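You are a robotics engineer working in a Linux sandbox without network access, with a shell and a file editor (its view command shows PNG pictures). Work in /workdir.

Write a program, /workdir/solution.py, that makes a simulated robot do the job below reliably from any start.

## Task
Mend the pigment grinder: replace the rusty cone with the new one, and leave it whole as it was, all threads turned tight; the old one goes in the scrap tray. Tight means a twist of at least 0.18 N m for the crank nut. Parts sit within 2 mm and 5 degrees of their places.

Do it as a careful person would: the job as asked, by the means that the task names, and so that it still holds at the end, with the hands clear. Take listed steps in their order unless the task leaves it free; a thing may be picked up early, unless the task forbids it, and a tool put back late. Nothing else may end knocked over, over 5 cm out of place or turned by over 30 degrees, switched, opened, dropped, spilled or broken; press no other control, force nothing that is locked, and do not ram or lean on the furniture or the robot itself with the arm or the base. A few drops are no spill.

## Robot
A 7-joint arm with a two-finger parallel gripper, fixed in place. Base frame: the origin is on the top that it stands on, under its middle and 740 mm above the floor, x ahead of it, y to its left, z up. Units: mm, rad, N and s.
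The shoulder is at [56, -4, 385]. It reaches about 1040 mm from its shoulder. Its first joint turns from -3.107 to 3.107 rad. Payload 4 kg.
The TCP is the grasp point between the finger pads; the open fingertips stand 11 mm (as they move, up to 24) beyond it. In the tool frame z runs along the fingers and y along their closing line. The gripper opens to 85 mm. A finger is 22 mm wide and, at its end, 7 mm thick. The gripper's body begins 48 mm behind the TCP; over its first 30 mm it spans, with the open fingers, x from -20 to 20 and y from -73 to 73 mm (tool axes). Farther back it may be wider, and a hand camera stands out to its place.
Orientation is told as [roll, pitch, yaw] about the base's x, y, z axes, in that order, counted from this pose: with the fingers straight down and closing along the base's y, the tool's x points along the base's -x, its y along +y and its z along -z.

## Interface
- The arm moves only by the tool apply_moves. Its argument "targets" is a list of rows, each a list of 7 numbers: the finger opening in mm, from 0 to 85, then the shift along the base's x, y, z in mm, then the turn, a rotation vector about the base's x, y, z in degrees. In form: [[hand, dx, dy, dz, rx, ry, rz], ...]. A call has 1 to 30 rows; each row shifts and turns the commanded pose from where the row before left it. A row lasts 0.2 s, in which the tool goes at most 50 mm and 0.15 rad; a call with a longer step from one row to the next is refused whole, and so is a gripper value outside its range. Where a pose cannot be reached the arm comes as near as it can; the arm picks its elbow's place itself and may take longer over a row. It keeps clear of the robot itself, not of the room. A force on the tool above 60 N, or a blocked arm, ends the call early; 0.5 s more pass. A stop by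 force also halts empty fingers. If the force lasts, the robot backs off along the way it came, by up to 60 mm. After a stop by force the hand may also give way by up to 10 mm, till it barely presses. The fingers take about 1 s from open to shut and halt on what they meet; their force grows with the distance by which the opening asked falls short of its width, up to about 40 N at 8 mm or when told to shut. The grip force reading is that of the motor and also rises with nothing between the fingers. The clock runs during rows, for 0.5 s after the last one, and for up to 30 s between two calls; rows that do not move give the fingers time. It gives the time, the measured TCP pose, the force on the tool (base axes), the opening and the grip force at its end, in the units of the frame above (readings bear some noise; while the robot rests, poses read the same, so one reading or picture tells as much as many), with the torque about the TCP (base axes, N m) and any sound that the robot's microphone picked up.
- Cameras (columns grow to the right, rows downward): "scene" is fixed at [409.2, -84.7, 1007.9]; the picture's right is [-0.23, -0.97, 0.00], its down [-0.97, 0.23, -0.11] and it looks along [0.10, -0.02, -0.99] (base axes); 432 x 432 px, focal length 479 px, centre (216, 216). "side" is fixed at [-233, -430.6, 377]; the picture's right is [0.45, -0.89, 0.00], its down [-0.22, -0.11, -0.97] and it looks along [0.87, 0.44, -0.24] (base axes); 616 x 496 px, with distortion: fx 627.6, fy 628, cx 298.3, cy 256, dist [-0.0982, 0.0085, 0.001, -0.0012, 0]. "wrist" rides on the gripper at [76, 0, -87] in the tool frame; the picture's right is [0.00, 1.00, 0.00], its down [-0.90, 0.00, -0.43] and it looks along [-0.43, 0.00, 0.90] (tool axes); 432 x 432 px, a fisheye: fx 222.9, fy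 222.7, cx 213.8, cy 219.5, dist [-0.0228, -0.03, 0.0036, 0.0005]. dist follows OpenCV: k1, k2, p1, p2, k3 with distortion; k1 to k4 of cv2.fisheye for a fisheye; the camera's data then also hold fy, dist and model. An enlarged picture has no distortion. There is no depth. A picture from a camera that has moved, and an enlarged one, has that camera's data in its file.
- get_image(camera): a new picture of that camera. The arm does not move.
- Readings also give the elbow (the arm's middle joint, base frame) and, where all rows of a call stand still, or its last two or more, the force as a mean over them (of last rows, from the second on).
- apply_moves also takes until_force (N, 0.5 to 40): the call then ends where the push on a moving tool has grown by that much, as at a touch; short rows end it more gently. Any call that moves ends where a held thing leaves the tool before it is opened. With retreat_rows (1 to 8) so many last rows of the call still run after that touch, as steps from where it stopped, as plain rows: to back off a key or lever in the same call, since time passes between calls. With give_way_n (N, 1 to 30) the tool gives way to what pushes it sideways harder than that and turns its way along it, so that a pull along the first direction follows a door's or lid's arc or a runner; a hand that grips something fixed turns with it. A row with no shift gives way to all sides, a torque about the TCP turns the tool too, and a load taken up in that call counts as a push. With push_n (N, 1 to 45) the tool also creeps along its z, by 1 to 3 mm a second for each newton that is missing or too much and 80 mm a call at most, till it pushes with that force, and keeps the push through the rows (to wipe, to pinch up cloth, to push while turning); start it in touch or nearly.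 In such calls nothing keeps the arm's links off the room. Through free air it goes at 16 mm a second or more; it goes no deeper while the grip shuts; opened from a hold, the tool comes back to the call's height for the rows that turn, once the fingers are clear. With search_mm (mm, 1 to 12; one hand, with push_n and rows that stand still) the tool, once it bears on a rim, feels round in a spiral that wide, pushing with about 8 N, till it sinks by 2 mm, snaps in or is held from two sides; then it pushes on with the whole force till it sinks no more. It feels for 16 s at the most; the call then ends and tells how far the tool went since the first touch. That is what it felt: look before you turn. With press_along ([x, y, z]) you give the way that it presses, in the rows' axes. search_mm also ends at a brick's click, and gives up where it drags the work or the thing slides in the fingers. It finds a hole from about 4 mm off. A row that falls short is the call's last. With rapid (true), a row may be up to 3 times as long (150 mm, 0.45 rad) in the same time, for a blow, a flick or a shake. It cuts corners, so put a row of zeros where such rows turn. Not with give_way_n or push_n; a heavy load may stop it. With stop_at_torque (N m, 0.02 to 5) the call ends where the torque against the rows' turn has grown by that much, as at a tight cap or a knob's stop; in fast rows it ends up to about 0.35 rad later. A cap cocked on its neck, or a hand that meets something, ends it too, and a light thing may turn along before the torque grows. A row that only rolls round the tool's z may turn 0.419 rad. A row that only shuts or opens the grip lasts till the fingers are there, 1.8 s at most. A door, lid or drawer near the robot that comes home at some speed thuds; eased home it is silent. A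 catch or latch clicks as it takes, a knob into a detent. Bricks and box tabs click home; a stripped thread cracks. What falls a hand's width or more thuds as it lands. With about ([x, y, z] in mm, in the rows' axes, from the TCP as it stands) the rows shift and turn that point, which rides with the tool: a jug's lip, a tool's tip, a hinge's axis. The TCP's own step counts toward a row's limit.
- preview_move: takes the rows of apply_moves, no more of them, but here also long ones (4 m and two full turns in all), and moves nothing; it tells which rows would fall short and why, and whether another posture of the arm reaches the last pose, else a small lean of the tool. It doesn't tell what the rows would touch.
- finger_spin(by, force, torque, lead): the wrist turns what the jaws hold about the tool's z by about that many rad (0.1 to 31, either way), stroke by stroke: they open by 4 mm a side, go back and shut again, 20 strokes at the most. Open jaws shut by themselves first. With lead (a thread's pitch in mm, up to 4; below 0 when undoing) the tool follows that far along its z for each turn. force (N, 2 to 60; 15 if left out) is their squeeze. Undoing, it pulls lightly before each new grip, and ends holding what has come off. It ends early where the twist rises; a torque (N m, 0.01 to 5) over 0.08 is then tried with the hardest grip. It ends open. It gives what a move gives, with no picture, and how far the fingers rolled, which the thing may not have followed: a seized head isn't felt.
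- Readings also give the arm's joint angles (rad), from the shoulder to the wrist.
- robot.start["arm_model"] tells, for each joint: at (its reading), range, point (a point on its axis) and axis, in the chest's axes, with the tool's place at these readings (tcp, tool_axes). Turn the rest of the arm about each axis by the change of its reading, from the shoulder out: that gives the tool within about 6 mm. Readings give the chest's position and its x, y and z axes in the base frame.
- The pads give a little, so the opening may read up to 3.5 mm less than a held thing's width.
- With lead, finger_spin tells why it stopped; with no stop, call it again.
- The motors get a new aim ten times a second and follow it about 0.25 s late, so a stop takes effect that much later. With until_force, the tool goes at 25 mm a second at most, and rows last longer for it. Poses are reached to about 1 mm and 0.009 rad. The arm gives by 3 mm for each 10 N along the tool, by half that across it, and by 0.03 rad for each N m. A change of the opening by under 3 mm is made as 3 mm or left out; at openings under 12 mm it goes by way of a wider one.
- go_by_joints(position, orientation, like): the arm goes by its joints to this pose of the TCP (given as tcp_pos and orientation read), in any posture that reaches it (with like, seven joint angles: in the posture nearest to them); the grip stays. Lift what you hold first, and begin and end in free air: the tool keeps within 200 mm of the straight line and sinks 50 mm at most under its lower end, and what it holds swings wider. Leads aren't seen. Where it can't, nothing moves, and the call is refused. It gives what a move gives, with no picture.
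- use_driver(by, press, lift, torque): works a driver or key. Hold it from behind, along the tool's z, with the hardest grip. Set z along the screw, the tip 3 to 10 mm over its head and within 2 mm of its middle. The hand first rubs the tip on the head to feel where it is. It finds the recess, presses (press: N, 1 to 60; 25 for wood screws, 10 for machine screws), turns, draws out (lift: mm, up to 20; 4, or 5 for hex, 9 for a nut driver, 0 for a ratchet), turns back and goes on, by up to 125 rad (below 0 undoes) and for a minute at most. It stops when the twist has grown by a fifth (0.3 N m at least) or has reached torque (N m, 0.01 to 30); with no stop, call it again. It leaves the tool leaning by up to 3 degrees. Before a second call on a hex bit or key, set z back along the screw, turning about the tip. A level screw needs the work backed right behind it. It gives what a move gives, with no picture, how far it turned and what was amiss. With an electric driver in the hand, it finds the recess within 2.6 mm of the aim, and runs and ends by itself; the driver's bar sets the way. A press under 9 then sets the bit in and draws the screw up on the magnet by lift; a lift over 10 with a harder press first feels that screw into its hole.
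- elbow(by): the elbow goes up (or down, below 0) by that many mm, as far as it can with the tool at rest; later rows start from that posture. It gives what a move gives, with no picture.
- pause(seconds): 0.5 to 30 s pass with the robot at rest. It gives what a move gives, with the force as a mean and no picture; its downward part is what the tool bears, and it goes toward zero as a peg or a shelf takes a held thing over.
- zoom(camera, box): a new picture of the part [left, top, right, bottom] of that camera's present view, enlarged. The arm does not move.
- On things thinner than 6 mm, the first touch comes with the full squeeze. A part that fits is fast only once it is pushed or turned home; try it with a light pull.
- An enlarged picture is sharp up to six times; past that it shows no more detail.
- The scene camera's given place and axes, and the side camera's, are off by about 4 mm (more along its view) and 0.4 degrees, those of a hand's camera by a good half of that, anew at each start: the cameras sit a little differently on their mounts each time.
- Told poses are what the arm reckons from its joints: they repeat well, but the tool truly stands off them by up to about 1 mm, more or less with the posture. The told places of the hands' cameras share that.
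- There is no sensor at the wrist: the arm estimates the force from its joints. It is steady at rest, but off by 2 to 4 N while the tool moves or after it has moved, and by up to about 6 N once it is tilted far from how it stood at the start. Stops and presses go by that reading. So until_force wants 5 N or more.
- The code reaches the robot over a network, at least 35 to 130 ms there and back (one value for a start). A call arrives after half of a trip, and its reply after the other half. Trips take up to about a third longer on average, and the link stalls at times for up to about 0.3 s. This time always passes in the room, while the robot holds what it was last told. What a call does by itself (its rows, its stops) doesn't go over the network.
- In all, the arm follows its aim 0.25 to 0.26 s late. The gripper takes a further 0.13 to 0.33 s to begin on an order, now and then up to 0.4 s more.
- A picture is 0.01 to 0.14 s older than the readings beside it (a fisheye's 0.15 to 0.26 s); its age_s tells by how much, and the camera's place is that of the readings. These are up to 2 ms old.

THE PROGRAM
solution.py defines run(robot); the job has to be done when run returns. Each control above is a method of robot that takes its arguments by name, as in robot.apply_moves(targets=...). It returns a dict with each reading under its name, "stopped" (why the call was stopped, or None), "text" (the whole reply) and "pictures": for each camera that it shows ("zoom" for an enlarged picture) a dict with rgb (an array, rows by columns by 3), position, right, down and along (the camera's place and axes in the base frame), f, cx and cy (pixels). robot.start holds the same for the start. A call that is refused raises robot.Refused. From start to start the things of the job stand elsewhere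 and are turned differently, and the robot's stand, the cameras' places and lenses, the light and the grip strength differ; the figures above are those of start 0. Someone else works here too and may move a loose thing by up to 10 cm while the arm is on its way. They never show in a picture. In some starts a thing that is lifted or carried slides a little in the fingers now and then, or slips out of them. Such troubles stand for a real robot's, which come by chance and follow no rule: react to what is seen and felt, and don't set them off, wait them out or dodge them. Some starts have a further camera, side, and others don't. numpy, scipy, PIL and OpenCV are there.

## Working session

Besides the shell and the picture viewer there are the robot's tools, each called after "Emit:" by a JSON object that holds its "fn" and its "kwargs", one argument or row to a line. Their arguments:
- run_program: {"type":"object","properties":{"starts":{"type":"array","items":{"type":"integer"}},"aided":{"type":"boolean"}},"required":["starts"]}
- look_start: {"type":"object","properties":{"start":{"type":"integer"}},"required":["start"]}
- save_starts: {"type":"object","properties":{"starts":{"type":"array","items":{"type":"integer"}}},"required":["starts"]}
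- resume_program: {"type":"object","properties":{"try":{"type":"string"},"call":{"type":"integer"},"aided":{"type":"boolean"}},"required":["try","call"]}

Start 0 reads:
clock: 0.0
tcp_pos: [315.6, -299.7, 342.8]
orientation: [0.0, 0.0, 0.002]
force: [0.0, 0.0, 0.0]
wrist_torque: [0.0, 0.0, 0.0]
finger_gap: 85.3
grip_force: 0.1
joint angles: [-0.803, 0.267, 0.084, 1.759, -0.024, 1.117, -2.246]
elbow: [134.0, -84.0, 791.0]
chest position: [-0.2, 0.1, 384.8]
chest axes: [[1.0, 0.0004, 0.0], [-0.0004, 1.0, 0.0], [0.0, 0.0, 1.0]]
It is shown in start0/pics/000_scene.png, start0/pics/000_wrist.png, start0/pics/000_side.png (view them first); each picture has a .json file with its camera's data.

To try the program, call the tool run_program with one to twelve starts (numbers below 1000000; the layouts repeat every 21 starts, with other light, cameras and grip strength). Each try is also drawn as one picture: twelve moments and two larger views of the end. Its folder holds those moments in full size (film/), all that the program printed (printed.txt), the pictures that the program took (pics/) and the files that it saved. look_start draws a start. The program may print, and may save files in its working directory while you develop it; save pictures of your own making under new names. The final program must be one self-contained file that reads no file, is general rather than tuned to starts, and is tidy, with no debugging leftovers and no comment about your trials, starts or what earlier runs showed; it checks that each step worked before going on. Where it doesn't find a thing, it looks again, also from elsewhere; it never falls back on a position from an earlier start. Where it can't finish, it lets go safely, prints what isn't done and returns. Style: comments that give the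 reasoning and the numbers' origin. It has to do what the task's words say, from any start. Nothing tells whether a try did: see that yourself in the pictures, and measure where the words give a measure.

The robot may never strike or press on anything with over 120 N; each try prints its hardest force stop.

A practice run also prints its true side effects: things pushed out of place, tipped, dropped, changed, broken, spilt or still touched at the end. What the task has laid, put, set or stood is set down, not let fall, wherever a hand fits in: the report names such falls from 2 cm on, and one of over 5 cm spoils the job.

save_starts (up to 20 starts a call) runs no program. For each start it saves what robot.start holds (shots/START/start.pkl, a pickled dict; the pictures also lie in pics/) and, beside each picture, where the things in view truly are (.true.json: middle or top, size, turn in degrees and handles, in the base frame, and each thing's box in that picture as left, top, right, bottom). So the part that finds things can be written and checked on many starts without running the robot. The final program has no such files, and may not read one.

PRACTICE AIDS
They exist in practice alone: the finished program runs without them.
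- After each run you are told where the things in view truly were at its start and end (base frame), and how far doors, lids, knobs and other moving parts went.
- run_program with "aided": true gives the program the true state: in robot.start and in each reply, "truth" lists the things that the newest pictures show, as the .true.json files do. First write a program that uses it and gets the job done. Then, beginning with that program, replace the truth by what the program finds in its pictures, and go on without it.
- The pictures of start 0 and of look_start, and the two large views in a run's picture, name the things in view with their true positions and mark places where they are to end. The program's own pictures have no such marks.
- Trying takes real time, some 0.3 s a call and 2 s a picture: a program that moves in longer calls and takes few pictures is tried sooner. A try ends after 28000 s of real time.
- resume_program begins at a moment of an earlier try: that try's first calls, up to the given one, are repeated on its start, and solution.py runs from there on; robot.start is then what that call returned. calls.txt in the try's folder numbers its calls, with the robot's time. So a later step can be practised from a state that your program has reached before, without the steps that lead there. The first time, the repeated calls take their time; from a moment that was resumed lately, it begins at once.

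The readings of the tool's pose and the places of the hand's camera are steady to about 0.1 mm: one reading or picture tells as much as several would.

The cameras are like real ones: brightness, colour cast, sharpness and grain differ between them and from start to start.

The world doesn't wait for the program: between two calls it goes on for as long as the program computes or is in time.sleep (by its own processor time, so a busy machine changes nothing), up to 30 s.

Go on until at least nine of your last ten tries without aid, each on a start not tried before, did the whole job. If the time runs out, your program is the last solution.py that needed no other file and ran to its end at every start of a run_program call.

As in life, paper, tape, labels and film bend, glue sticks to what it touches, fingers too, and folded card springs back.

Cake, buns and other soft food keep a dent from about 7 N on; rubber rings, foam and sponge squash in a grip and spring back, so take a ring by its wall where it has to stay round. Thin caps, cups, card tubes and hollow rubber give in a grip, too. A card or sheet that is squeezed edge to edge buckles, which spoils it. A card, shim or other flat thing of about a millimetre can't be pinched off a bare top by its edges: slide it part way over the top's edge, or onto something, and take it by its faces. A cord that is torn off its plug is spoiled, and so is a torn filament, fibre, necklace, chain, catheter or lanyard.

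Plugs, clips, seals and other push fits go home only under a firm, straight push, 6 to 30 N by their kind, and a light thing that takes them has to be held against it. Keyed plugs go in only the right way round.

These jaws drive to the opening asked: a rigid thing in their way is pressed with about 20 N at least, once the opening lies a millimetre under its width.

```bash
cd /workdir; ls -laR . | head -50; cat start0/pics/*.json; nproc; free -g; python3 -V
```

```text
.:
total 16
drwxr-xr-x  4 agent agent 4096 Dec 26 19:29 .
drwxr-xr-x 22 root  root  4096 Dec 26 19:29 ..
drwxr-xr-x  2 agent agent 4096 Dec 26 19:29 pics
drwxr-xr-x  3 agent agent 4096 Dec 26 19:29 start0

./pics:
total 8
drwxr-xr-x 2 agent agent 4096 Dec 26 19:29 .
drwxr-xr-x 4 agent agent 4096 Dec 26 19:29 ..

./start0:
total 12
drwxr-xr-x 3 agent agent 4096 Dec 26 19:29 .
drwxr-xr-x 4 agent agent 4096 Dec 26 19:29 ..
drwxr-xr-x 2 agent agent 4096 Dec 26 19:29 pics

./start0/pics:
total 904
drwxr-xr-x 2 agent agent   4096 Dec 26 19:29 .
drwxr-xr-x 3 agent agent   4096 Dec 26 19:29 ..
-rw-r--r-- 1 agent agent    197 Jan  1  1970 000_scene.json
-rw-r--r-- 1 agent agent 247450 Jan  1  1970 000_scene.png
-rw-r--r-- 1 agent agent    275 Jan  1  1970 000_side.json
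-rw-r--r-- 1 agent agent 409399 Jan  1  1970 000_side.png
-rw-r--r-- 1 agent agent    269 Jan  1  1970 000_wrist.json
-rw-r--r-- 1 agent agent 245205 Jan  1  1970 000_wrist.png
{"position": [409.2, -84.7, 1007.9], "right": [-0.2347, -0.9721, 0.0], "down": [-0.9666, 0.2334, -0.1054], "along": [0.1025, -0.0247, -0.9944], "f": 478.8, "cx": 216.0, "cy": 216.0, "age_s": 0.037}{"position": [-233.0, -430.6, 377.0], "right": [0.4495, -0.8933, 0.0], "down": [-0.2157, -0.1086, -0.9704], "along": [0.8668, 0.4362, -0.2415], "f": 627.6, "cx": 298.3, "cy": 256.0, "fy": 628.0, "dist": [-0.0982, 0.0085, 0.001, -0.0012, 0], "model": "radial", "age_s": 0.055}{"position": [240.3, -300.1, 429.0], "right": [-0.0026, 1.0, -0.0003], "down": [0.9025, 0.0025, 0.4306], "along": [0.4306, 0.0009, -0.9025], "f": 222.9, "cx": 213.8, "cy": 219.5, "fy": 222.7, "dist": [-0.0228, -0.03, 0.0036, 0.0005], "model": "fisheye", "age_s": 0.191}2
               total        used        free      shared  buff/cache   available
Mem:               3           0           3           0           0           3
Swap:              0           0           0
Python 3.13.15
```

View /workdir/start0/pics/000_scene.png

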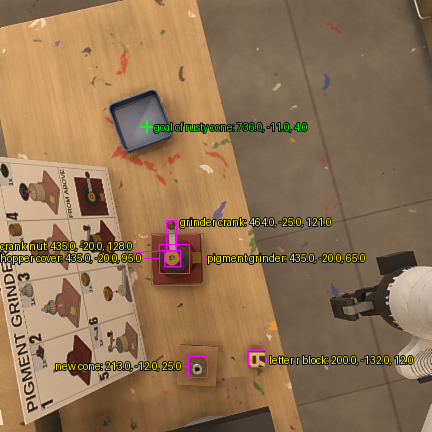

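View /workdir/start0/pics/000_wrist.png

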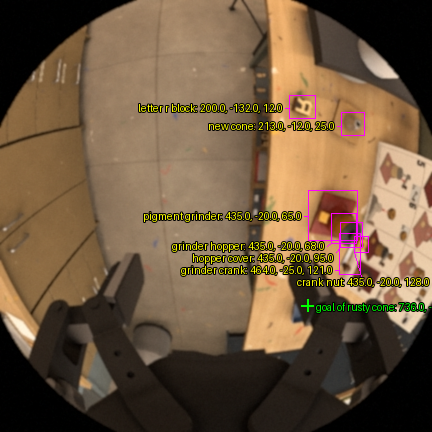

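View /workdir/start0/pics/000_side.png

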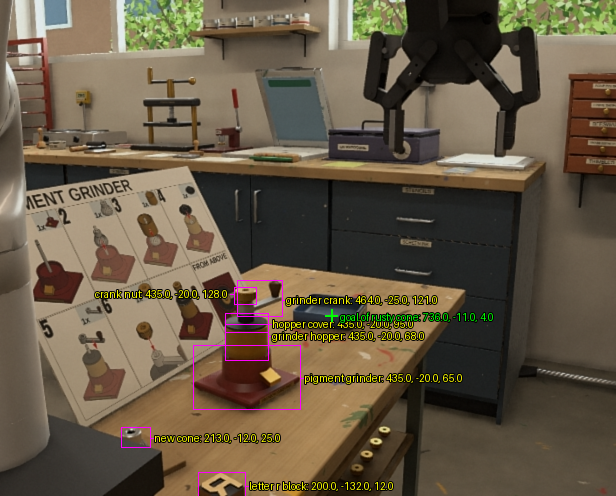

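Emit:
{"fn": "save_starts", "kwargs": {
  "starts": [0,1,2,3,4,5,6,7,8,9,10,11,12,13,14,15,16,17,18,19]
}}

```text
shots/0: start.pkl, pics/000_scene.true.json, pics/000_wrist.true.json, pics/000_side.true.json
shots/1: start.pkl, pics/000_scene.true.json, pics/000_wrist.true.json, pics/000_side.true.json
shots/2: start.pkl, pics/000_scene.true.json, pics/000_wrist.true.json, pics/000_side.true.json
shots/3: start.pkl, pics/000_scene.true.json, pics/000_wrist.true.json, pics/000_side.true.json
shots/4: start.pkl, pics/000_scene.true.json, pics/000_wrist.true.json, pics/000_side.true.json
shots/5: start.pkl, pics/000_scene.true.json, pics/000_wrist.true.json, pics/000_side.true.json
shots/6: start.pkl, pics/000_scene.true.json, pics/000_wrist.true.json, pics/000_side.true.json
shots/7: start.pkl, pics/000_scene.true.json, pics/000_wrist.true.json, pics/000_side.true.json
shots/8: start.pkl, pics/000_scene.true.json, pics/000_wrist.true.json, pics/000_side.true.json
shots/9: start.pkl, pics/000_scene.true.json, pics/000_wrist.true.json, pics/000_side.true.json
shots/10: start.pkl, pics/000_scene.true.json, pics/000_wrist.true.json, pics/000_side.true.json
shots/11: start.pkl, pics/000_scene.true.json, pics/000_wrist.true.json, pics/000_side.true.json
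shots/12: start.pkl, pics/000_scene.true.json, pics/000_wrist.true.json, pics/000_side.true.json
shots/13: start.pkl, pics/000_scene.true.json, pics/000_wrist.true.json, pics/000_side.true.json
shots/14: start.pkl, pics/000_scene.true.json, pics/000_wrist.true.json, pics/000_side.true.json
shots/15: start.pkl, pics/000_scene.true.json, pics/000_wrist.true.json, pics/000_side.true.json
shots/16: start.pkl, pics/000_scene.true.json, pics/000_wrist.true.json, pics/000_side.true.json
shots/17: start.pkl, pics/000_scene.true.json, pics/000_wrist.true.json, pics/000_side.true.json
shots/18: start.pkl, pics/000_scene.true.json, pics/000_wrist.true.json, pics/000_side.true.json
shots/19: start.pkl, pics/000_scene.true.json, pics/000_wrist.true.json, pics/000_side.true.json
```

```bash
cd /workdir; ls -R shots | head -30; cat shots/0/pics/*scene.true.json
```

```text
shots:
0
1
10
11
12
13
14
15
16
17
18
19
2
3
4
5
6
7
8
9

shots/0:
pics
start.pkl

shots/0/pics:
000_scene.json
000_scene.png
000_scene.true.json
{"time_s": 0.0, "things": [{"name": "pigment grinder", "centre": [435.0, -20.0, 65.0], "size": [104.0, 104.0, 129.0], "yaw": -11.0, "tilt": 0, "foot_top_z": [0.0, 129.0], "box": [151, 233, 203, 285]}, {"name": "new cone", "centre": [213.0, -12.0, 25.0], "size": [40.0, 40.0, 34.0], "yaw": -17.0, "tilt": 0, "foot_top_z": [8.0, 42.0], "box": [188, 356, 207, 377]}, {"name": "grinder hopper", "centre": [435.0, -20.0, 68.0], "size": [56.0, 56.0, 44.0], "yaw": -11.0, "tilt": 0, "foot_top_z": [46.0, 90.0]}, {"name": "hopper cover", "centre": [435.0, -20.0, 95.0], "size": [56.0, 56.0, 22.0], "yaw": -11.0, "tilt": 0, "foot_top_z": [84.0, 106.0], "box": [159, 244, 189, 273]}, {"name": "grinder crank", "centre": [464.0, -25.0, 121.0], "size": [81.0, 23.0, 30.0], "yaw": -11.0, "tilt":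 0, "foot_top_z": [106.0, 136.0], "box": [166, 220, 176, 251]}, {"name": "crank nut", "centre": [435.0, -20.0, 128.0], "size": [28.0, 28.0, 17.0], "yaw": -11.0, "tilt": 0, "foot_top_z": [120.0, 137.0], "box": [164, 250, 180, 266]}, {"name": "scrap", "top": [736.0, -11.0, 4.0], "size": [104.0, 104.0], "yaw": 7.0}, {"name": "letter r block", "centre": [200.0, -132.0, 12.0], "size": [30.0, 34.0, 23.0], "yaw": -14.0, "tilt": 0, "foot_top_z": [0.0, 23.0], "box": [248, 350, 265, 367]}]}
```

```bash
cd /workdir; cat > summ.py <<'E'
import json,pickle,glob,sys
import numpy as np
for s in range(20):
    d=pickle.load(open(f'shots/{s}/start.pkl','rb'))
    print('==',s,d['tcp_pos'],d['orientation'],list(d['pictures']), d['pictures']['scene']['position'], d['pictures']['scene']['f'])
    th={}
    for f in glob.glob(f'shots/{s}/pics/*.true.json'):
        for t in json.load(open(f))['things']: th[t['name']]=t
    for n,t in th.items(): print('   ',n,t.get('centre',t.get('top')),t['size'],t['yaw'],t.get('foot_top_z'))
d=pickle.load(open(f'shots/0/start.pkl','rb'))
for k,v in d.items():
    if k!='pictures': print(k,v)
print({k:v for k,v in d['pictures']['wrist'].items() if k!='rgb'})
E
python3 summ.py
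```

```text
== 0 [315.6, -299.7, 342.8] [0.0, 0.0, 0.002] ['scene', 'wrist', 'side'] [ 409.2  -84.7 1007.9] 478.8
    pigment grinder [435.0, -20.0, 65.0] [104.0, 104.0, 129.0] -11.0 [0.0, 129.0]
    new cone [213.0, -12.0, 25.0] [40.0, 40.0, 34.0] -17.0 [8.0, 42.0]
    grinder hopper [435.0, -20.0, 68.0] [56.0, 56.0, 44.0] -11.0 [46.0, 90.0]
    hopper cover [435.0, -20.0, 95.0] [56.0, 56.0, 22.0] -11.0 [84.0, 106.0]
    grinder crank [464.0, -25.0, 121.0] [81.0, 23.0, 30.0] -11.0 [106.0, 136.0]
    crank nut [435.0, -20.0, 128.0] [28.0, 28.0, 17.0] -11.0 [120.0, 137.0]
    scrap [736.0, -11.0, 4.0] [104.0, 104.0] 7.0 None
    letter r block [200.0, -132.0, 12.0] [30.0, 34.0, 23.0] -14.0 [0.0, 23.0]
== 1 [394.7, -306.7, 306.1] [0.0, 0.0, 0.002] ['scene', 'wrist', 'side'] [431.9 -63.9 988.4] 490.2
    pigment grinder [459.0, -146.0, 65.0] [104.0, 104.0, 129.0] 31.0 [0.0, 129.0]
    new cone [226.0, -43.0, 25.0] [40.0, 40.0, 34.0] 154.0 [8.0, 42.0]
    grinder hopper [459.0, -146.0, 68.0] [56.0, 56.0, 44.0] 31.0 [46.0, 90.0]
    hopper cover [459.0, -146.0, 95.0] [56.0, 56.0, 22.0] 31.0 [84.0, 106.0]
    grinder crank [484.0, -131.0, 121.0] [81.0, 23.0, 30.0] 31.0 [106.0, 136.0]
    crank nut [459.0, -146.0, 128.0] [28.0, 28.0, 17.0] 31.0 [120.0, 137.0]
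    scrap [666.0, -54.0, 4.0] [104.0, 104.0] 8.0 None
    letter r block [150.0, -182.0, 12.0] [30.0, 34.0, 23.0] -14.0 [0.0, 23.0]
== 2 [232.1, 461.3, 287.6] [0.002, 0.0, -0.002] ['scene', 'wrist', 'side'] [ 673.4  566.7 1276.1] 593.5
    pigment grinder [236.0, 490.0, 65.0] [104.0, 104.0, 129.0] 128.0 [0.0, 129.0]
    new cone [153.0, 269.0, 23.0] [40.0, 40.0, 34.0] 107.0 [-2.0, 48.0]
    grinder hopper [236.0, 490.0, 68.0] [56.0, 56.0, 44.0] 128.0 [46.0, 90.0]
    hopper cover [236.0, 490.0, 95.0] [56.0, 56.0, 22.0] 128.0 [84.0, 106.0]
    grinder crank [218.0, 513.0, 121.0] [81.0, 23.0, 30.0] 128.0 [106.0, 136.0]
    crank nut [236.0, 490.0, 128.0] [28.0, 28.0, 17.0] 128.0 [120.0, 137.0]
    scrap [149.0, 738.0, 4.0] [104.0, 104.0] 88.0 None
    grinder leaflet [-32.0, 460.0, 133.0] [420.0, 193.0, 265.0] 90.0 [0.0, 265.0]
    letter r block [282.0, 200.0, 12.0] [30.0, 34.0, 23.0] 76.0 [0.0, 23.0]
    spares board [124.0, 223.0, 9.0] [80.0, 80.0, 17.0] 86.0 [0.0, 17.0]
    scrap tray [149.0, 738.0, 13.0] [110.0, 110.0, 26.0] 88.0 [0.0, 26.0]
== 3 [427.2, 336.3, 302.2] [0.0, 0.0, 0.0] ['scene', 'wrist', 'side'] [ 435.9 -429.8 1247. ] 593.5
    pigment grinder [466.0, -44.0, 65.0] [104.0, 104.0, 129.0] 47.0 [0.0, 129.0]
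    new cone [296.0, -29.0, 22.0] [40.0, 40.0, 34.0] 173.0 [-1.0, 44.0]
    grinder hopper [466.0, -44.0, 68.0] [56.0, 56.0, 44.0] 47.0 [46.0, 90.0]
    hopper cover [466.0, -44.0, 95.0] [56.0, 56.0, 22.0] 47.0 [84.0, 106.0]
    grinder crank [486.0, -23.0, 121.0] [81.0, 23.0, 30.0] 47.0 [106.0, 136.0]
    crank nut [466.0, -44.0, 128.0] [28.0, 28.0, 17.0] 47.0 [120.0, 137.0]
    scrap [707.0, -1.0, 4.0] [104.0, 104.0] -4.0 NoneTraceback (most recent call last):
  File "/workdir/summ.py", line 9, in <module>
    for n,t in th.items(): print('   ',n,t.get('centre',t.get('top')),t['size'],t['yaw'],t.get('foot_top_z'))
                                                                      ~^^^^^^^^
KeyError: 'size'
```

```bash
cd /workdir; python3 -c "
import pickle,numpy as np,cv2
ims=[pickle.load(open(f'shots/{s}/start.pkl','rb'))['pictures']['scene']['rgb'] for s in range(20)]
print([i.shape for i in ims])
for k in range(2):
  a=ims[k*12:k*12+12]
  while len(a)%4: a.append(a[0]*0)
  m=np.vstack([np.hstack(a[i:i+4]) for i in range(0,len(a),4)])
  cv2.imwrite(f'pics/m{k}.png',m[...,::-1])
"
```

```text
[(432, 432, 3), (432, 432, 3), (432, 432, 3), (432, 432, 3), (432, 432, 3), (432, 432, 3), (432, 432, 3), (432, 432, 3), (432, 432, 3), (432, 432, 3), (432, 432, 3), (432, 432, 3), (432, 432, 3), (432, 432, 3), (432, 432, 3), (432, 432, 3), (432, 432, 3), (432, 432, 3), (432, 432, 3), (432, 432, 3)]
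```

```bash
cd /workdir; sed -i "s/t\['size'\],t\['yaw'\]/t.get('size'),t.get('yaw'),t.get('tilt')/; s/for n,t in th.items(): print/for n,t in [(n,t) for n,t in th.items() if n not in ('grinder hopper','hopper cover','crank nut')]: print/" summ.py; python3 summ.py
```

```text
== 0 [315.6, -299.7, 342.8] [0.0, 0.0, 0.002] ['scene', 'wrist', 'side'] [ 409.2  -84.7 1007.9] 478.8
    pigment grinder [435.0, -20.0, 65.0] [104.0, 104.0, 129.0] -11.0 0 [0.0, 129.0]
    new cone [213.0, -12.0, 25.0] [40.0, 40.0, 34.0] -17.0 0 [8.0, 42.0]
    grinder crank [464.0, -25.0, 121.0] [81.0, 23.0, 30.0] -11.0 0 [106.0, 136.0]
    scrap [736.0, -11.0, 4.0] [104.0, 104.0] 7.0 None None
    letter r block [200.0, -132.0, 12.0] [30.0, 34.0, 23.0] -14.0 0 [0.0, 23.0]
== 1 [394.7, -306.7, 306.1] [0.0, 0.0, 0.002] ['scene', 'wrist', 'side'] [431.9 -63.9 988.4] 490.2
    pigment grinder [459.0, -146.0, 65.0] [104.0, 104.0, 129.0] 31.0 0 [0.0, 129.0]
    new cone [226.0, -43.0, 25.0] [40.0, 40.0, 34.0] 154.0 0 [8.0, 42.0]
    grinder crank [484.0, -131.0, 121.0] [81.0, 23.0, 30.0] 31.0 0 [106.0, 136.0]
    scrap [666.0, -54.0, 4.0] [104.0, 104.0] 8.0 None None
    letter r block [150.0, -182.0, 12.0] [30.0, 34.0, 23.0] -14.0 0 [0.0, 23.0]
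== 2 [232.1, 461.3, 287.6] [0.002, 0.0, -0.002] ['scene', 'wrist', 'side'] [ 673.4  566.7 1276.1] 593.5
    pigment grinder [236.0, 490.0, 65.0] [104.0, 104.0, 129.0] 128.0 0 [0.0, 129.0]
    new cone [153.0, 269.0, 23.0] [40.0, 40.0, 34.0] 107.0 22 [-2.0, 48.0]
    grinder crank [218.0, 513.0, 121.0] [81.0, 23.0, 30.0] 128.0 0 [106.0, 136.0]
    scrap [149.0, 738.0, 4.0] [104.0, 104.0] 88.0 None None
    grinder leaflet [-32.0, 460.0, 133.0] [420.0, 193.0, 265.0] 90.0 0 [0.0, 265.0]
    letter r block [282.0, 200.0, 12.0] [30.0, 34.0, 23.0] 76.0 0 [0.0, 23.0]
    spares board [124.0, 223.0, 9.0] [80.0, 80.0, 17.0] 86.0 0 [0.0, 17.0]
    scrap tray [149.0, 738.0, 13.0] [110.0, 110.0, 26.0] 88.0 0 [0.0, 26.0]
== 3 [427.2, 336.3, 302.2] [0.0, 0.0, 0.0] ['scene', 'wrist', 'side'] [ 435.9 -429.8 1247. ] 593.5
    pigment grinder [466.0, -44.0, 65.0] [104.0, 104.0, 129.0] 47.0 0 [0.0, 129.0]
    new cone [296.0, -29.0, 22.0] [40.0, 40.0, 34.0] 173.0 16 [-1.0, 44.0]
    grinder crank [486.0, -23.0, 121.0] [81.0, 23.0, 30.0] 47.0 0 [106.0, 136.0]
    scrap [707.0, -1.0, 4.0] [104.0, 104.0] -4.0 None None
    etching paper [310.0, 610.0, 110.0] None None None None
    grinder leaflet [466.0, 179.0, 133.0] [420.0, 193.0, 265.0] 0.0 0 [0.0, 265.0]
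== 4 [349.2, -378.3, 292.3] [0.0, 0.0, -0.002] ['scene', 'wrist', 'side'] [ 427.8 -423.   943.5] 567.6
    pigment grinder [467.0, -96.0, 65.0] [104.0, 104.0, 129.0] 20.0 0 [0.0, 129.0]
    new cone [255.0, -72.0, 22.0] [40.0, 40.0, 34.0] -33.0 15 [-2.0, 45.0]
    grinder crank [494.0, -86.0, 121.0] [81.0, 23.0, 30.0] 20.0 0 [106.0, 136.0]
    scrap [664.0, -56.0, 4.0] [104.0, 104.0] -18.0 None None
    letter r block [150.0, -182.0, 12.0] [30.0, 34.0, 23.0] -14.0 0 [0.0, 23.0]
== 5 [385.2, 308.2, 370.0] [0.0, 0.0, 0.0] ['scene', 'wrist', 'side'] [731.  -94.2 991.5] 353.9
    pigment grinder [392.0, -70.0, 65.0] [104.0, 104.0, 129.0] 33.0 0 [0.0, 129.0]
    new cone [250.0, 22.0, 25.0] [40.0, 40.0, 34.0] -2.0 0 [8.0, 42.0]
    grinder crank [417.0, -54.0, 121.0] [81.0, 23.0, 30.0] 33.0 0 [106.0, 136.0]
    scrap [734.0, -2.0, 4.0] [104.0, 104.0] -2.0 None None
    etching paper [310.0, 610.0, 110.0] None None None None
    grinder leaflet [460.0, 182.0, 133.0] [420.0, 193.0, 265.0] 0.0 0 [0.0, 265.0]
== 6 [70.5, 514.3, 318.4] [0.002, 0.002, -0.001] ['scene', 'wrist', 'side'] [172.3 507.8 958.2] 575.6
    pigment grinder [307.0, 250.0, 65.0] [104.0, 104.0, 129.0] 4.0 0 [0.0, 129.0]
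    new cone [189.0, 158.0, 23.0] [40.0, 40.0, 34.0] -55.0 20 [-2.0, 47.0]
    grinder crank [336.0, 252.0, 121.0] [81.0, 23.0, 30.0] 4.0 0 [106.0, 136.0]
    scrap [428.0, 419.0, 4.0] [104.0, 104.0] 48.0 None None
    grinder leaflet [167.0, 427.0, 133.0] [420.0, 193.0, 265.0] 44.0 0 [0.0, 265.0]
    etching paper [-247.0, 615.0, 110.0] None None None None
== 7 [380.3, -381.9, 302.4] [-0.002, 0.0, 0.002] ['scene', 'wrist', 'side'] [487.7 -70.9 999.6] 486.8
    pigment grinder [487.0, -92.0, 65.0] [104.0, 104.0, 129.0] -20.0 0 [0.0, 129.0]
    new cone [242.0, -45.0, 25.0] [40.0, 40.0, 34.0] -151.0 0 [8.0, 42.0]
    grinder crank [514.0, -102.0, 121.0] [81.0, 23.0, 30.0] -20.0 0 [106.0, 136.0]
    scrap [678.0, -1.0, 4.0] [104.0, 104.0] 15.0 None None
    letter r block [150.0, -182.0, 12.0] [30.0, 34.0, 23.0] -14.0 0 [0.0, 23.0]
== 8 [-157.2, 444.4, 373.4] [0.002, 0.0, -0.002] ['scene', 'wrist', 'side'] [ 70.8 567.  999. ] 425.8
    pigment grinder [182.0, 524.0, 65.0] [104.0, 104.0, 129.0] 91.0 0 [0.0, 129.0]
    new cone [158.0, 236.0, 25.0] [40.0, 40.0, 34.0] 81.0 0 [8.0, 42.0]
    grinder crank [181.0, 553.0, 121.0] [81.0, 23.0, 30.0] 91.0 0 [106.0, 136.0]
    scrap [154.0, 719.0, 4.0] [104.0, 104.0] 94.0 None None
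    etching paper [-460.0, 310.0, 110.0] None None None None
    grinder leaflet [-32.0, 460.0, 133.0] [420.0, 193.0, 265.0] 90.0 0 [0.0, 265.0]
== 9 [-21.7, 459.2, 378.4] [0.002, 0.0, 0.0] ['scene', 'wrist', 'side'] [571.4 220.9 975.3] 422.6
    pigment grinder [353.0, 379.0, 65.0] [104.0, 104.0, 129.0] 50.0 0 [0.0, 129.0]
    new cone [174.0, 240.0, 25.0] [40.0, 40.0, 34.0] -136.0 0 [8.0, 42.0]
    grinder crank [372.0, 401.0, 121.0] [81.0, 23.0, 30.0] 50.0 0 [106.0, 136.0]
    scrap [435.0, 499.0, 4.0] [104.0, 104.0] 54.0 None None
    etching paper [-247.0, 686.0, 110.0] None None None None
    grinder leaflet [143.0, 476.0, 133.0] [420.0, 193.0, 265.0] 45.0 0 [0.0, 265.0]
    paper box [-250.0, 528.0, 30.0] [200.0, 300.0, 50.0] 135.0 0 [5.0, 55.0]
    proof book [-339.0, 354.0, 120.0] [170.0, 230.0, 20.0] 143.0 0 [110.0, 130.0]
== 10 [426.7, 150.9, 327.3] [0.002, 0.002, 0.0] ['scene', 'wrist', 'side'] [229.9 273.9 978.2] 478.7
    pigment grinder [320.0, 360.0, 65.0] [104.0, 104.0, 129.0] 81.0 0 [0.0, 129.0]
    new cone [128.0, 244.0, 22.0] [40.0, 40.0, 34.0] 147.0 17 [-1.0, 45.0]
    grinder crank [324.0, 389.0, 121.0] [81.0, 23.0, 30.0] 81.0 0 [106.0, 136.0]
    scrap [470.0, 553.0, 4.0] [104.0, 104.0] 43.0 None None
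    letter r block [199.0, 83.0, 12.0] [30.0, 34.0, 23.0] 31.0 0 [0.0, 23.0]
== 11 [245.3, 476.2, 289.3] [0.0, 0.002, -0.002] ['scene', 'wrist', 'side'] [618.2 294.7 968.7] 431.0
    pigment grinder [334.0, 230.0, 65.0] [104.0, 104.0, 129.0] -7.0 0 [0.0, 129.0]
    new cone [186.0, 140.0, 25.0] [40.0, 40.0, 34.0] 49.0 0 [8.0, 42.0]
    grinder crank [363.0, 226.0, 121.0] [81.0, 23.0, 30.0] -7.0 0 [106.0, 136.0]
    scrap [547.0, 465.0, 4.0] [104.0, 104.0] 34.0 None None
    grinder leaflet [227.0, 412.0, 133.0] [420.0, 193.0, 265.0] 44.0 0 [0.0, 265.0]
    etching paper [-42.0, 481.0, 110.0] None None None None
    scrap tray [547.0, 465.0, 13.0] [110.0, 110.0, 26.0] 34.0 0 [0.0, 26.0]
    spares board [186.0, 140.0, 9.0] [80.0, 80.0, 17.0] 49.0 0 [0.0, 17.0]
== 12 [433.6, 241.6, 303.8] [0.0, -0.002, -0.002] ['scene', 'wrist', 'side'] [528.8 679.9 934.6] 593.5
    pigment grinder [224.0, 481.0, 65.0] [104.0, 104.0, 129.0] 135.0 0 [0.0, 129.0]
    new cone [177.0, 274.0, 23.0] [40.0, 40.0, 34.0] -125.0 20 [-1.0, 46.0]
    grinder crank [203.0, 502.0, 121.0] [81.0, 23.0, 30.0] 135.0 0 [106.0, 136.0]
    scrap [154.0, 738.0, 4.0] [104.0, 104.0] 79.0 None None
    letter r block [282.0, 200.0, 12.0] [30.0, 34.0, 23.0] 76.0 0 [0.0, 23.0]
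    spares board [136.0, 227.0, 9.0] [80.0, 80.0, 17.0] 95.0 0 [0.0, 17.0]
== 13 [-4.3, 484.5, 350.0] [0.002, 0.0, 0.0] ['scene', 'wrist', 'side'] [259.9 360.7 962.7] 457.4
    pigment grinder [236.0, 493.0, 65.0] [104.0, 104.0, 129.0] 113.0 0 [0.0, 129.0]
    new cone [162.0, 277.0, 22.0] [40.0, 40.0, 34.0] -164.0 17 [-1.0, 45.0]
    grinder crank [224.0, 520.0, 121.0] [81.0, 23.0, 30.0] 113.0 0 [106.0, 136.0]
    scrap [154.0, 714.0, 4.0] [104.0, 104.0] 95.0 None None
    grinder leaflet [-32.0, 460.0, 133.0] [420.0, 193.0, 265.0] 90.0 0 [0.0, 265.0]
    etching paper [-270.0, 310.0, 110.0] None None None None
    scrap tray [154.0, 714.0, 13.0] [110.0, 110.0, 26.0] 95.0 0 [0.0, 26.0]
== 14 [462.0, 89.6, 386.9] [0.0, 0.0, -0.002] ['scene', 'wrist', 'side'] [ 377.2 -349.6  922. ] 566.1
    pigment grinder [413.0, -104.0, 65.0] [104.0, 104.0, 129.0] 26.0 0 [0.0, 129.0]
    new cone [215.0, -47.0, 25.0] [40.0, 40.0, 34.0] 16.0 0 [8.0, 42.0]
    grinder crank [439.0, -91.0, 121.0] [81.0, 23.0, 30.0] 26.0 0 [106.0, 136.0]
    scrap [598.0, -62.0, 4.0] [104.0, 104.0] 13.0 None None
    grinder leaflet [412.0, 131.0, 133.0] [420.0, 193.0, 265.0] 0.0 0 [0.0, 265.0]
    scrap tray [598.0, -62.0, 13.0] [110.0, 110.0, 26.0] 13.0 0 [0.0, 26.0]
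    etching paper [260.0, 370.0, 110.0] None None None None
== 15 [537.4, 76.7, 279.4] [0.0, 0.002, 0.002] ['scene', 'wrist', 'side'] [ 614.7 -256.2  922.6] 579.7
    pigment grinder [432.0, -17.0, 65.0] [104.0, 104.0, 129.0] -4.0 0 [0.0, 129.0]
    new cone [245.0, 53.0, 25.0] [40.0, 40.0, 34.0] 6.0 0 [8.0, 42.0]
    grinder crank [461.0, -19.0, 121.0] [81.0, 23.0, 30.0] -4.0 0 [106.0, 136.0]
    scrap [614.0, 41.0, 4.0] [104.0, 104.0] -6.0 None None
    grinder leaflet [410.0, 232.0, 133.0] [420.0, 193.0, 265.0] 0.0 0 [0.0, 265.0]
    scrap tray [614.0, 41.0, 13.0] [110.0, 110.0, 26.0] -6.0 0 [0.0, 26.0]
    spares board [201.0, 39.0, 9.0] [80.0, 80.0, 17.0] -14.0 0 [0.0, 17.0]
== 16 [44.2, 490.1, 345.2] [0.0, 0.0, -0.002] ['scene', 'wrist', 'side'] [456.1 386.9 957.9] 484.7
    pigment grinder [154.0, 556.0, 65.0] [104.0, 104.0, 129.0] 74.0 0 [0.0, 129.0]
    new cone [159.0, 231.0, 25.0] [40.0, 40.0, 34.0] 121.0 0 [8.0, 42.0]
    grinder crank [162.0, 585.0, 121.0] [81.0, 23.0, 30.0] 74.0 0 [106.0, 136.0]
    scrap [152.0, 721.0, 4.0] [104.0, 104.0] 98.0 None None
    grinder leaflet [-29.0, 483.0, 133.0] [420.0, 193.0, 265.0] 91.0 0 [0.0, 265.0]
    scrap tray [152.0, 721.0, 13.0] [110.0, 110.0, 26.0] 98.0 0 [0.0, 26.0]
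    etching paper [-270.0, 310.0, 110.0] None None None None
    spares board [159.0, 231.0, 9.0] [80.0, 80.0, 17.0] 121.0 0 [0.0, 17.0]
== 17 [442.4, 125.3, 374.5] [0.0, 0.0, 0.002] ['scene', 'wrist', 'side'] [ 473.1 -274.1  959.1] 534.9
    pigment grinder [536.0, -107.0, 65.0] [104.0, 104.0, 129.0] 29.0 0 [0.0, 129.0]
    new cone [261.0, -25.0, 22.0] [40.0, 40.0, 34.0] -87.0 18 [0.0, 45.0]
    grinder crank [562.0, -93.0, 121.0] [81.0, 23.0, 30.0] 29.0 0 [106.0, 136.0]
    scrap [686.0, -50.0, 4.0] [104.0, 104.0] -6.0 None None
    grinder leaflet [388.0, 130.0, 133.0] [420.0, 193.0, 265.0] 1.0 0 [0.0, 265.0]
    etching paper [310.0, 370.0, 110.0] None None None None
== 18 [433.3, -327.4, 383.5] [-0.002, 0.0, 0.002] ['scene', 'wrist', 'side'] [ 623.7  -35.  1000.2] 550.0
    pigment grinder [434.0, -77.0, 65.0] [104.0, 104.0, 129.0] 47.0 0 [0.0, 129.0]
    new cone [302.0, -12.0, 25.0] [40.0, 40.0, 34.0] 44.0 0 [8.0, 42.0]
    grinder crank [454.0, -56.0, 121.0] [81.0, 23.0, 30.0] 47.0 0 [106.0, 136.0]
    scrap [716.0, 11.0, 4.0] [104.0, 104.0] -6.0 None None
== 19 [311.3, 445.3, 303.9] [0.0, 0.0, 0.0] ['scene', 'wrist', 'side'] [232.5 526.8 983.3] 491.5
    pigment grinder [233.0, 488.0, 65.0] [104.0, 104.0, 129.0] 117.0 0 [0.0, 129.0]
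    new cone [154.0, 235.0, 25.0] [40.0, 40.0, 34.0] 110.0 0 [8.0, 42.0]
    grinder crank [219.0, 514.0, 121.0] [81.0, 23.0, 30.0] 117.0 0 [106.0, 136.0]
    scrap [159.0, 662.0, 4.0] [104.0, 104.0] 72.0 None None
    letter r block [282.0, 200.0, 12.0] [30.0, 34.0, 23.0] 76.0 0 [0.0, 23.0]
    scrap tray [159.0, 662.0, 13.0] [110.0, 110.0, 26.0] 72.0 0 [0.0, 26.0]
    spares board [154.0, 235.0, 9.0] [80.0, 80.0, 17.0] 110.0 0 [0.0, 17.0]
    grinder leaflet [-32.0, 442.0, 133.0] [420.0, 193.0, 265.0] 90.0 0 [0.0, 265.0]
stopped None
text clock: 0.0
tcp_pos: [315.6, -299.7, 342.8]
orientation: [0.0, 0.0, 0.002]
force: [0.0, 0.0, 0.0]
wrist_torque: [0.0, 0.0, 0.0]
finger_gap: 85.3
grip_force: 0.1
joint angles: [-0.803, 0.267, 0.084, 1.759, -0.024, 1.117, -2.246]
elbow: [134.0, -84.0, 791.0]
chest position: [-0.2, 0.1, 384.8]
chest axes: [[1.0, 0.0004, 0.0], [-0.0004, 1.0, 0.0], [0.0, 0.0, 1.0]]
clock 0.0
tcp_pos [315.6, -299.7, 342.8]
orientation [0.0, 0.0, 0.002]
force [0.0, 0.0, 0.0]
wrist_torque [0.0, 0.0, 0.0]
finger_gap 85.3
grip_force 0.1
joint angles [-0.803, 0.267, 0.084, 1.759, -0.024, 1.117, -2.246]
elbow [134.0, -84.0, 791.0]
chest position [-0.2, 0.1, 384.8]
chest axes [[1.0, 0.0004, 0.0], [-0.0004, 1.0, 0.0], [0.0, 0.0, 1.0]]
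arm_model {'at': [-0.80215, 0.26704, 0.08395, 1.75964, -0.02461, 1.11614, -2.24694], 'range': [[-3.05433, 3.05433], [-2.19911, 2.19911], [-3.05433, 3.05433], [0.03491, 2.53073], [-3.05433, 3.05433], [-2.04204, 2.04204], [-3.05433, 3.05433]], 'point': [[60.0, 0.0, -128.3], [56.1, -3.7, 0.0], [90.2, -48.1, 203.0], [133.7, -83.9, 405.7], [255.9, -225.8, 314.0], [315.6, -299.9, 267.5], [315.7, -299.8, 100.0]], 'axis': [[0.0, 0.0, 1.0], [0.7188, 0.6952, 0.0], [-0.1835, 0.1897, -0.9645], [0.7725, 0.6346, -0.0221], [-0.5627, 0.7002, 0.4394], [0.7795, 0.6264, 0.0], [0.0002, -0.0002, 1.0]], 'slides': [False, False, False, False, False, False, False], 'tcp': [315.7, -299.7, -42.0], 'tool_axes': [[-1.0, -0.0007, 0.0002], [-0.0007, 1.0, 0.0002], [-0.0002, 0.0002, -1.0]]}
{'position': array([ 240.3, -300.1,  429. ]), 'right': array([-2.6e-03,  1.0e+00, -3.0e-04]), 'down': array([0.9025, 0.0025, 0.4306]), 'along': array([ 4.306e-01,  9.000e-04, -9.025e-01]), 'f': 222.9, 'cx': 213.8, 'cy': 219.5, 'fy': 222.7, 'dist': array([-0.0228, -0.03  ,  0.0036,  0.0005]), 'model': 'fisheye', 'age_s': 0.191}
```

View /workdir/pics/m0.png

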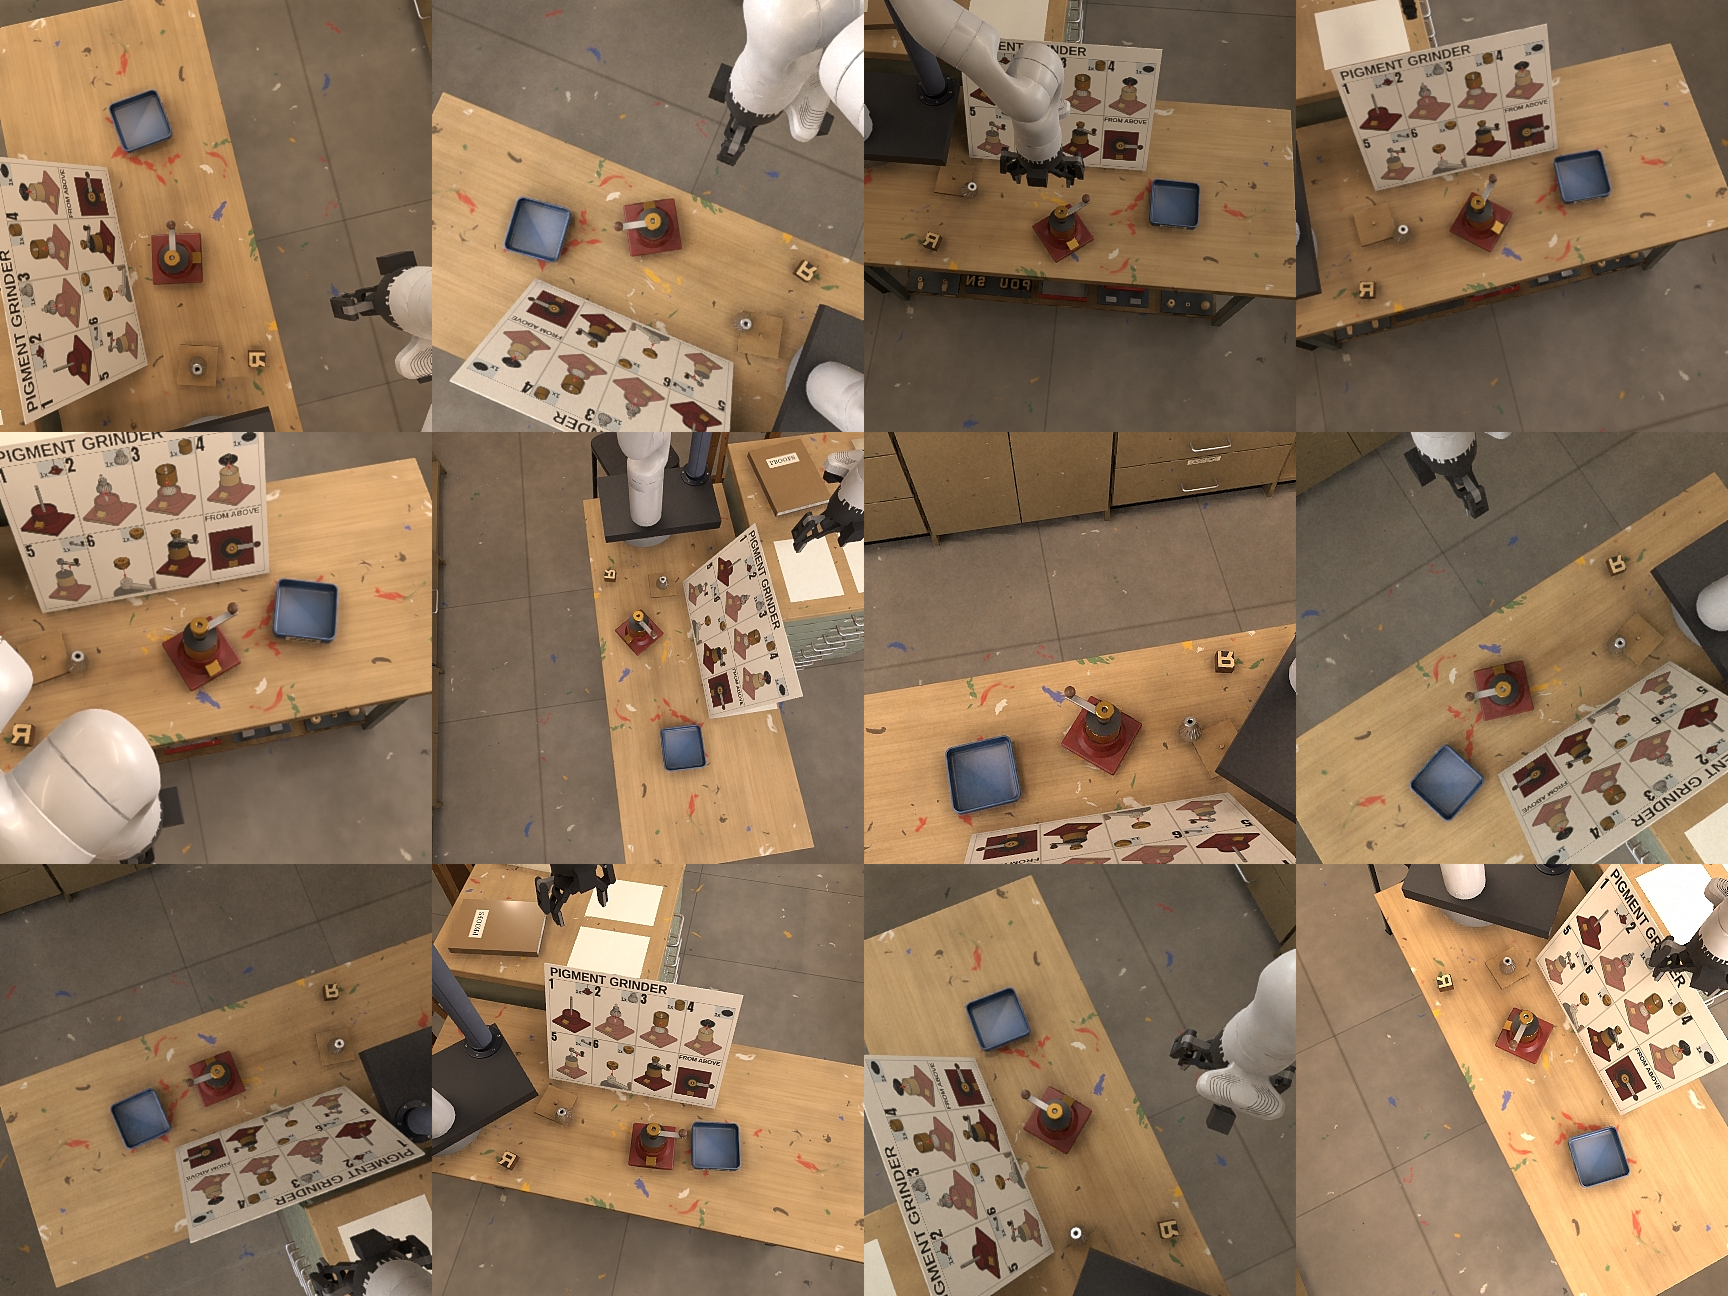

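View /workdir/pics/m1.png

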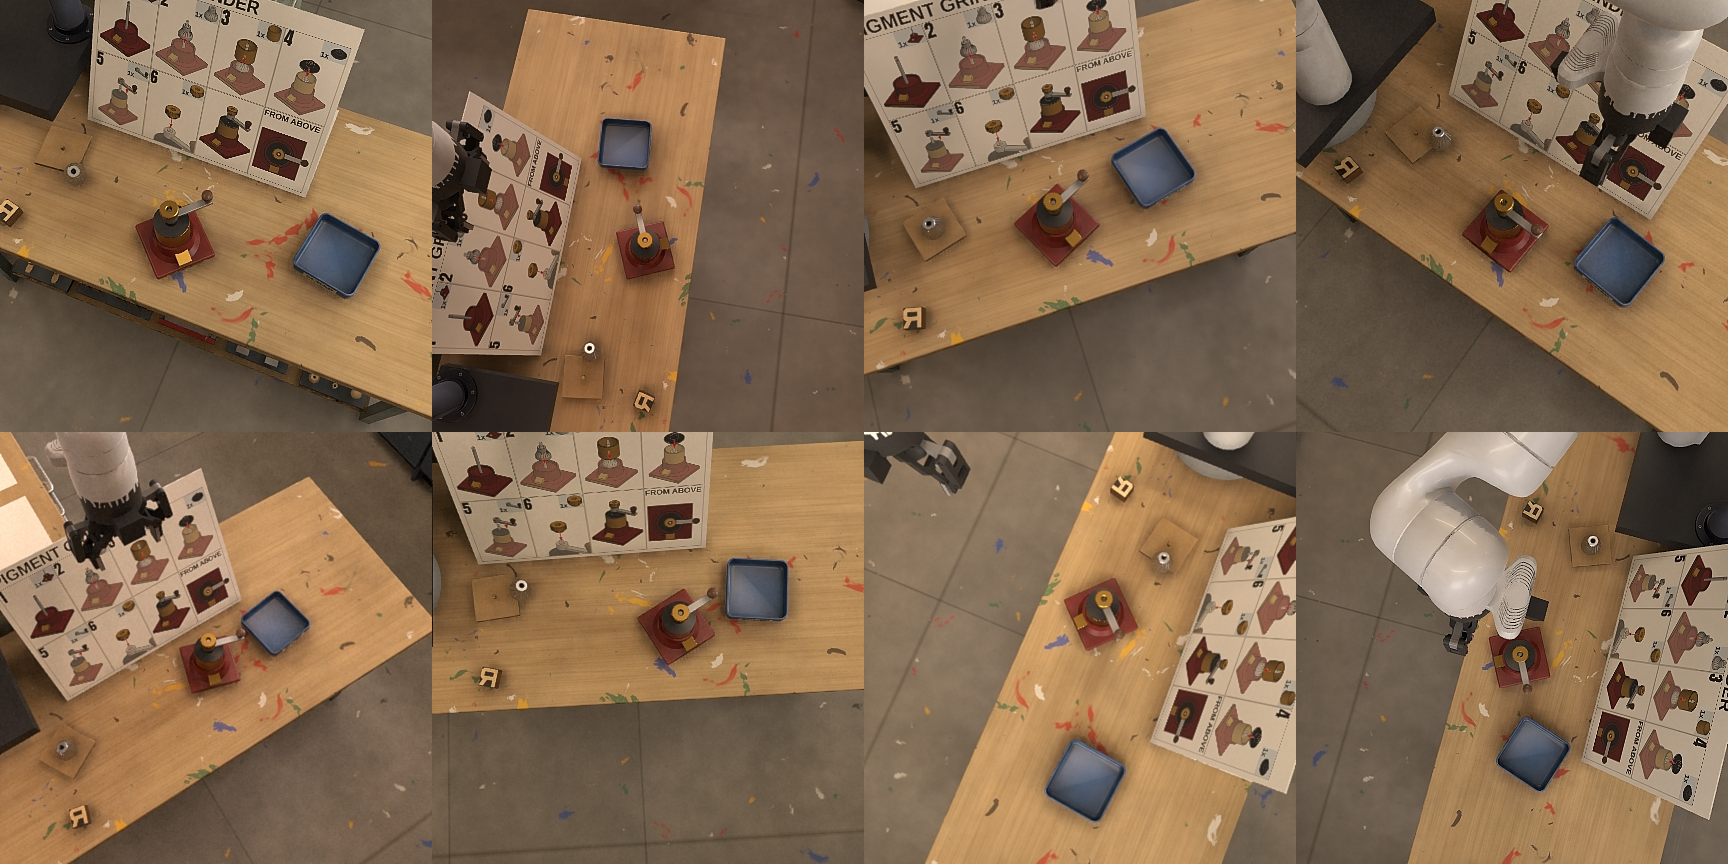

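```bash
cd /workdir; cat > lib0.py <<'E'
import numpy as np, cv2, pickle
from scipy.spatial.transform import Rotation as Rot
R0=np.diag([-1.,1.,-1.])
def Rof(o): return Rot.from_euler('xyz',o).as_matrix()@R0
def Rz(a): return Rot.from_rotvec([0,0,a]).as_matrix()
class Arm:
    def __init__(s,robot):
        s.r=robot; s.last=robot.start; s.hand=min(85,s.last['finger_gap']); s.n=0
    @property
    def p(s): return np.array(s.last['tcp_pos'],float)
    @property
    def R(s): return Rof(s.last['orientation'])
    def rows(s,rows,**k):
        s.last=s.r.apply_moves(targets=[[float(x) for x in r] for r in rows],**k); return s.last
    def go(s,p=None,R=None,hand=None,step=40,astep=0.13,**k):
        if hand is not None: s.hand=hand
        d=np.zeros(3) if p is None else np.array(p,float)-s.p
        w=np.zeros(3) if R is None else Rot.from_matrix(R@s.R.T).as_rotvec()
        n=int(max(1,np.ceil(np.linalg.norm(d)/step),np.ceil(np.linalg.norm(w)/astep)))
        rows=[[s.hand,*(d/n),*np.degrees(w/n)]]*n
        while rows:
            s.rows(rows[:30],**k); rows=rows[30:]
            if s.last['stopped']: break
        return s.last
    def show(s,tag=''):
        l=s.last; print(tag,{k:l.get(k) for k in ('clock','tcp_pos','orientation','force','wrist_torque','finger_gap','grip_force','stopped')})
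    def save(s,pic,name):
        pickle.dump(pic,open(name+'.pkl','wb')); cv2.imwrite(name+'.png',pic['rgb'][...,::-1])
def truth(rep,name):
    for t in rep['truth']:
        if t['name']==name: return t
E
cat > ex1.py <<'E'
def run(robot):
    a=Arm(robot)
    print(robot.start.get('truth'))
    g=np.array([435.,-20,0])
    z=robot.zoom(camera='side',box=[0,160,260,430]); print(z.keys(), z['text']); print({k:(v if k!='rgb' else v.shape) for k,v in z['pictures']['zoom'].items()})
    z=robot.zoom(camera='side',box=[185,270,315,420])
    z=robot.zoom(camera='scene',box=[140,215,215,290])
    a.go([435,-20,260],R0); a.show(); print(a.last['text'], a.last.keys(), a.last['pictures'].keys())
    a.go([435,-20,200],R0); a.show()
    robot.get_image(camera='wrist')
    z=robot.zoom(camera='wrist',box=[140,160,290,310]);print({k:(v if k!='rgb' else v.shape) for k,v in z['pictures']['zoom'].items()})
    a.go([435,-20,280],R0); a.show()
    a.go([435,-20,280],Rz(np.pi/2)@R0); a.show()
    robot.get_image(camera='wrist')
    a.go([435,40,260],Rot.from_rotvec([0.3,0,0]).as_matrix()@Rz(np.pi/2)@R0); a.show()
    robot.get_image(camera='wrist')
    robot.zoom(camera='wrist',box=[60,40,220,200])
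    robot.zoom(camera='wrist',box=[200,40,360,200])
    robot.zoom(camera='wrist',box=[60,150,220,310])
    robot.zoom(camera='wrist',box=[200,150,360,310])
E
cat lib0.py ex1.py > solution.py
```

```text
(no output)
```

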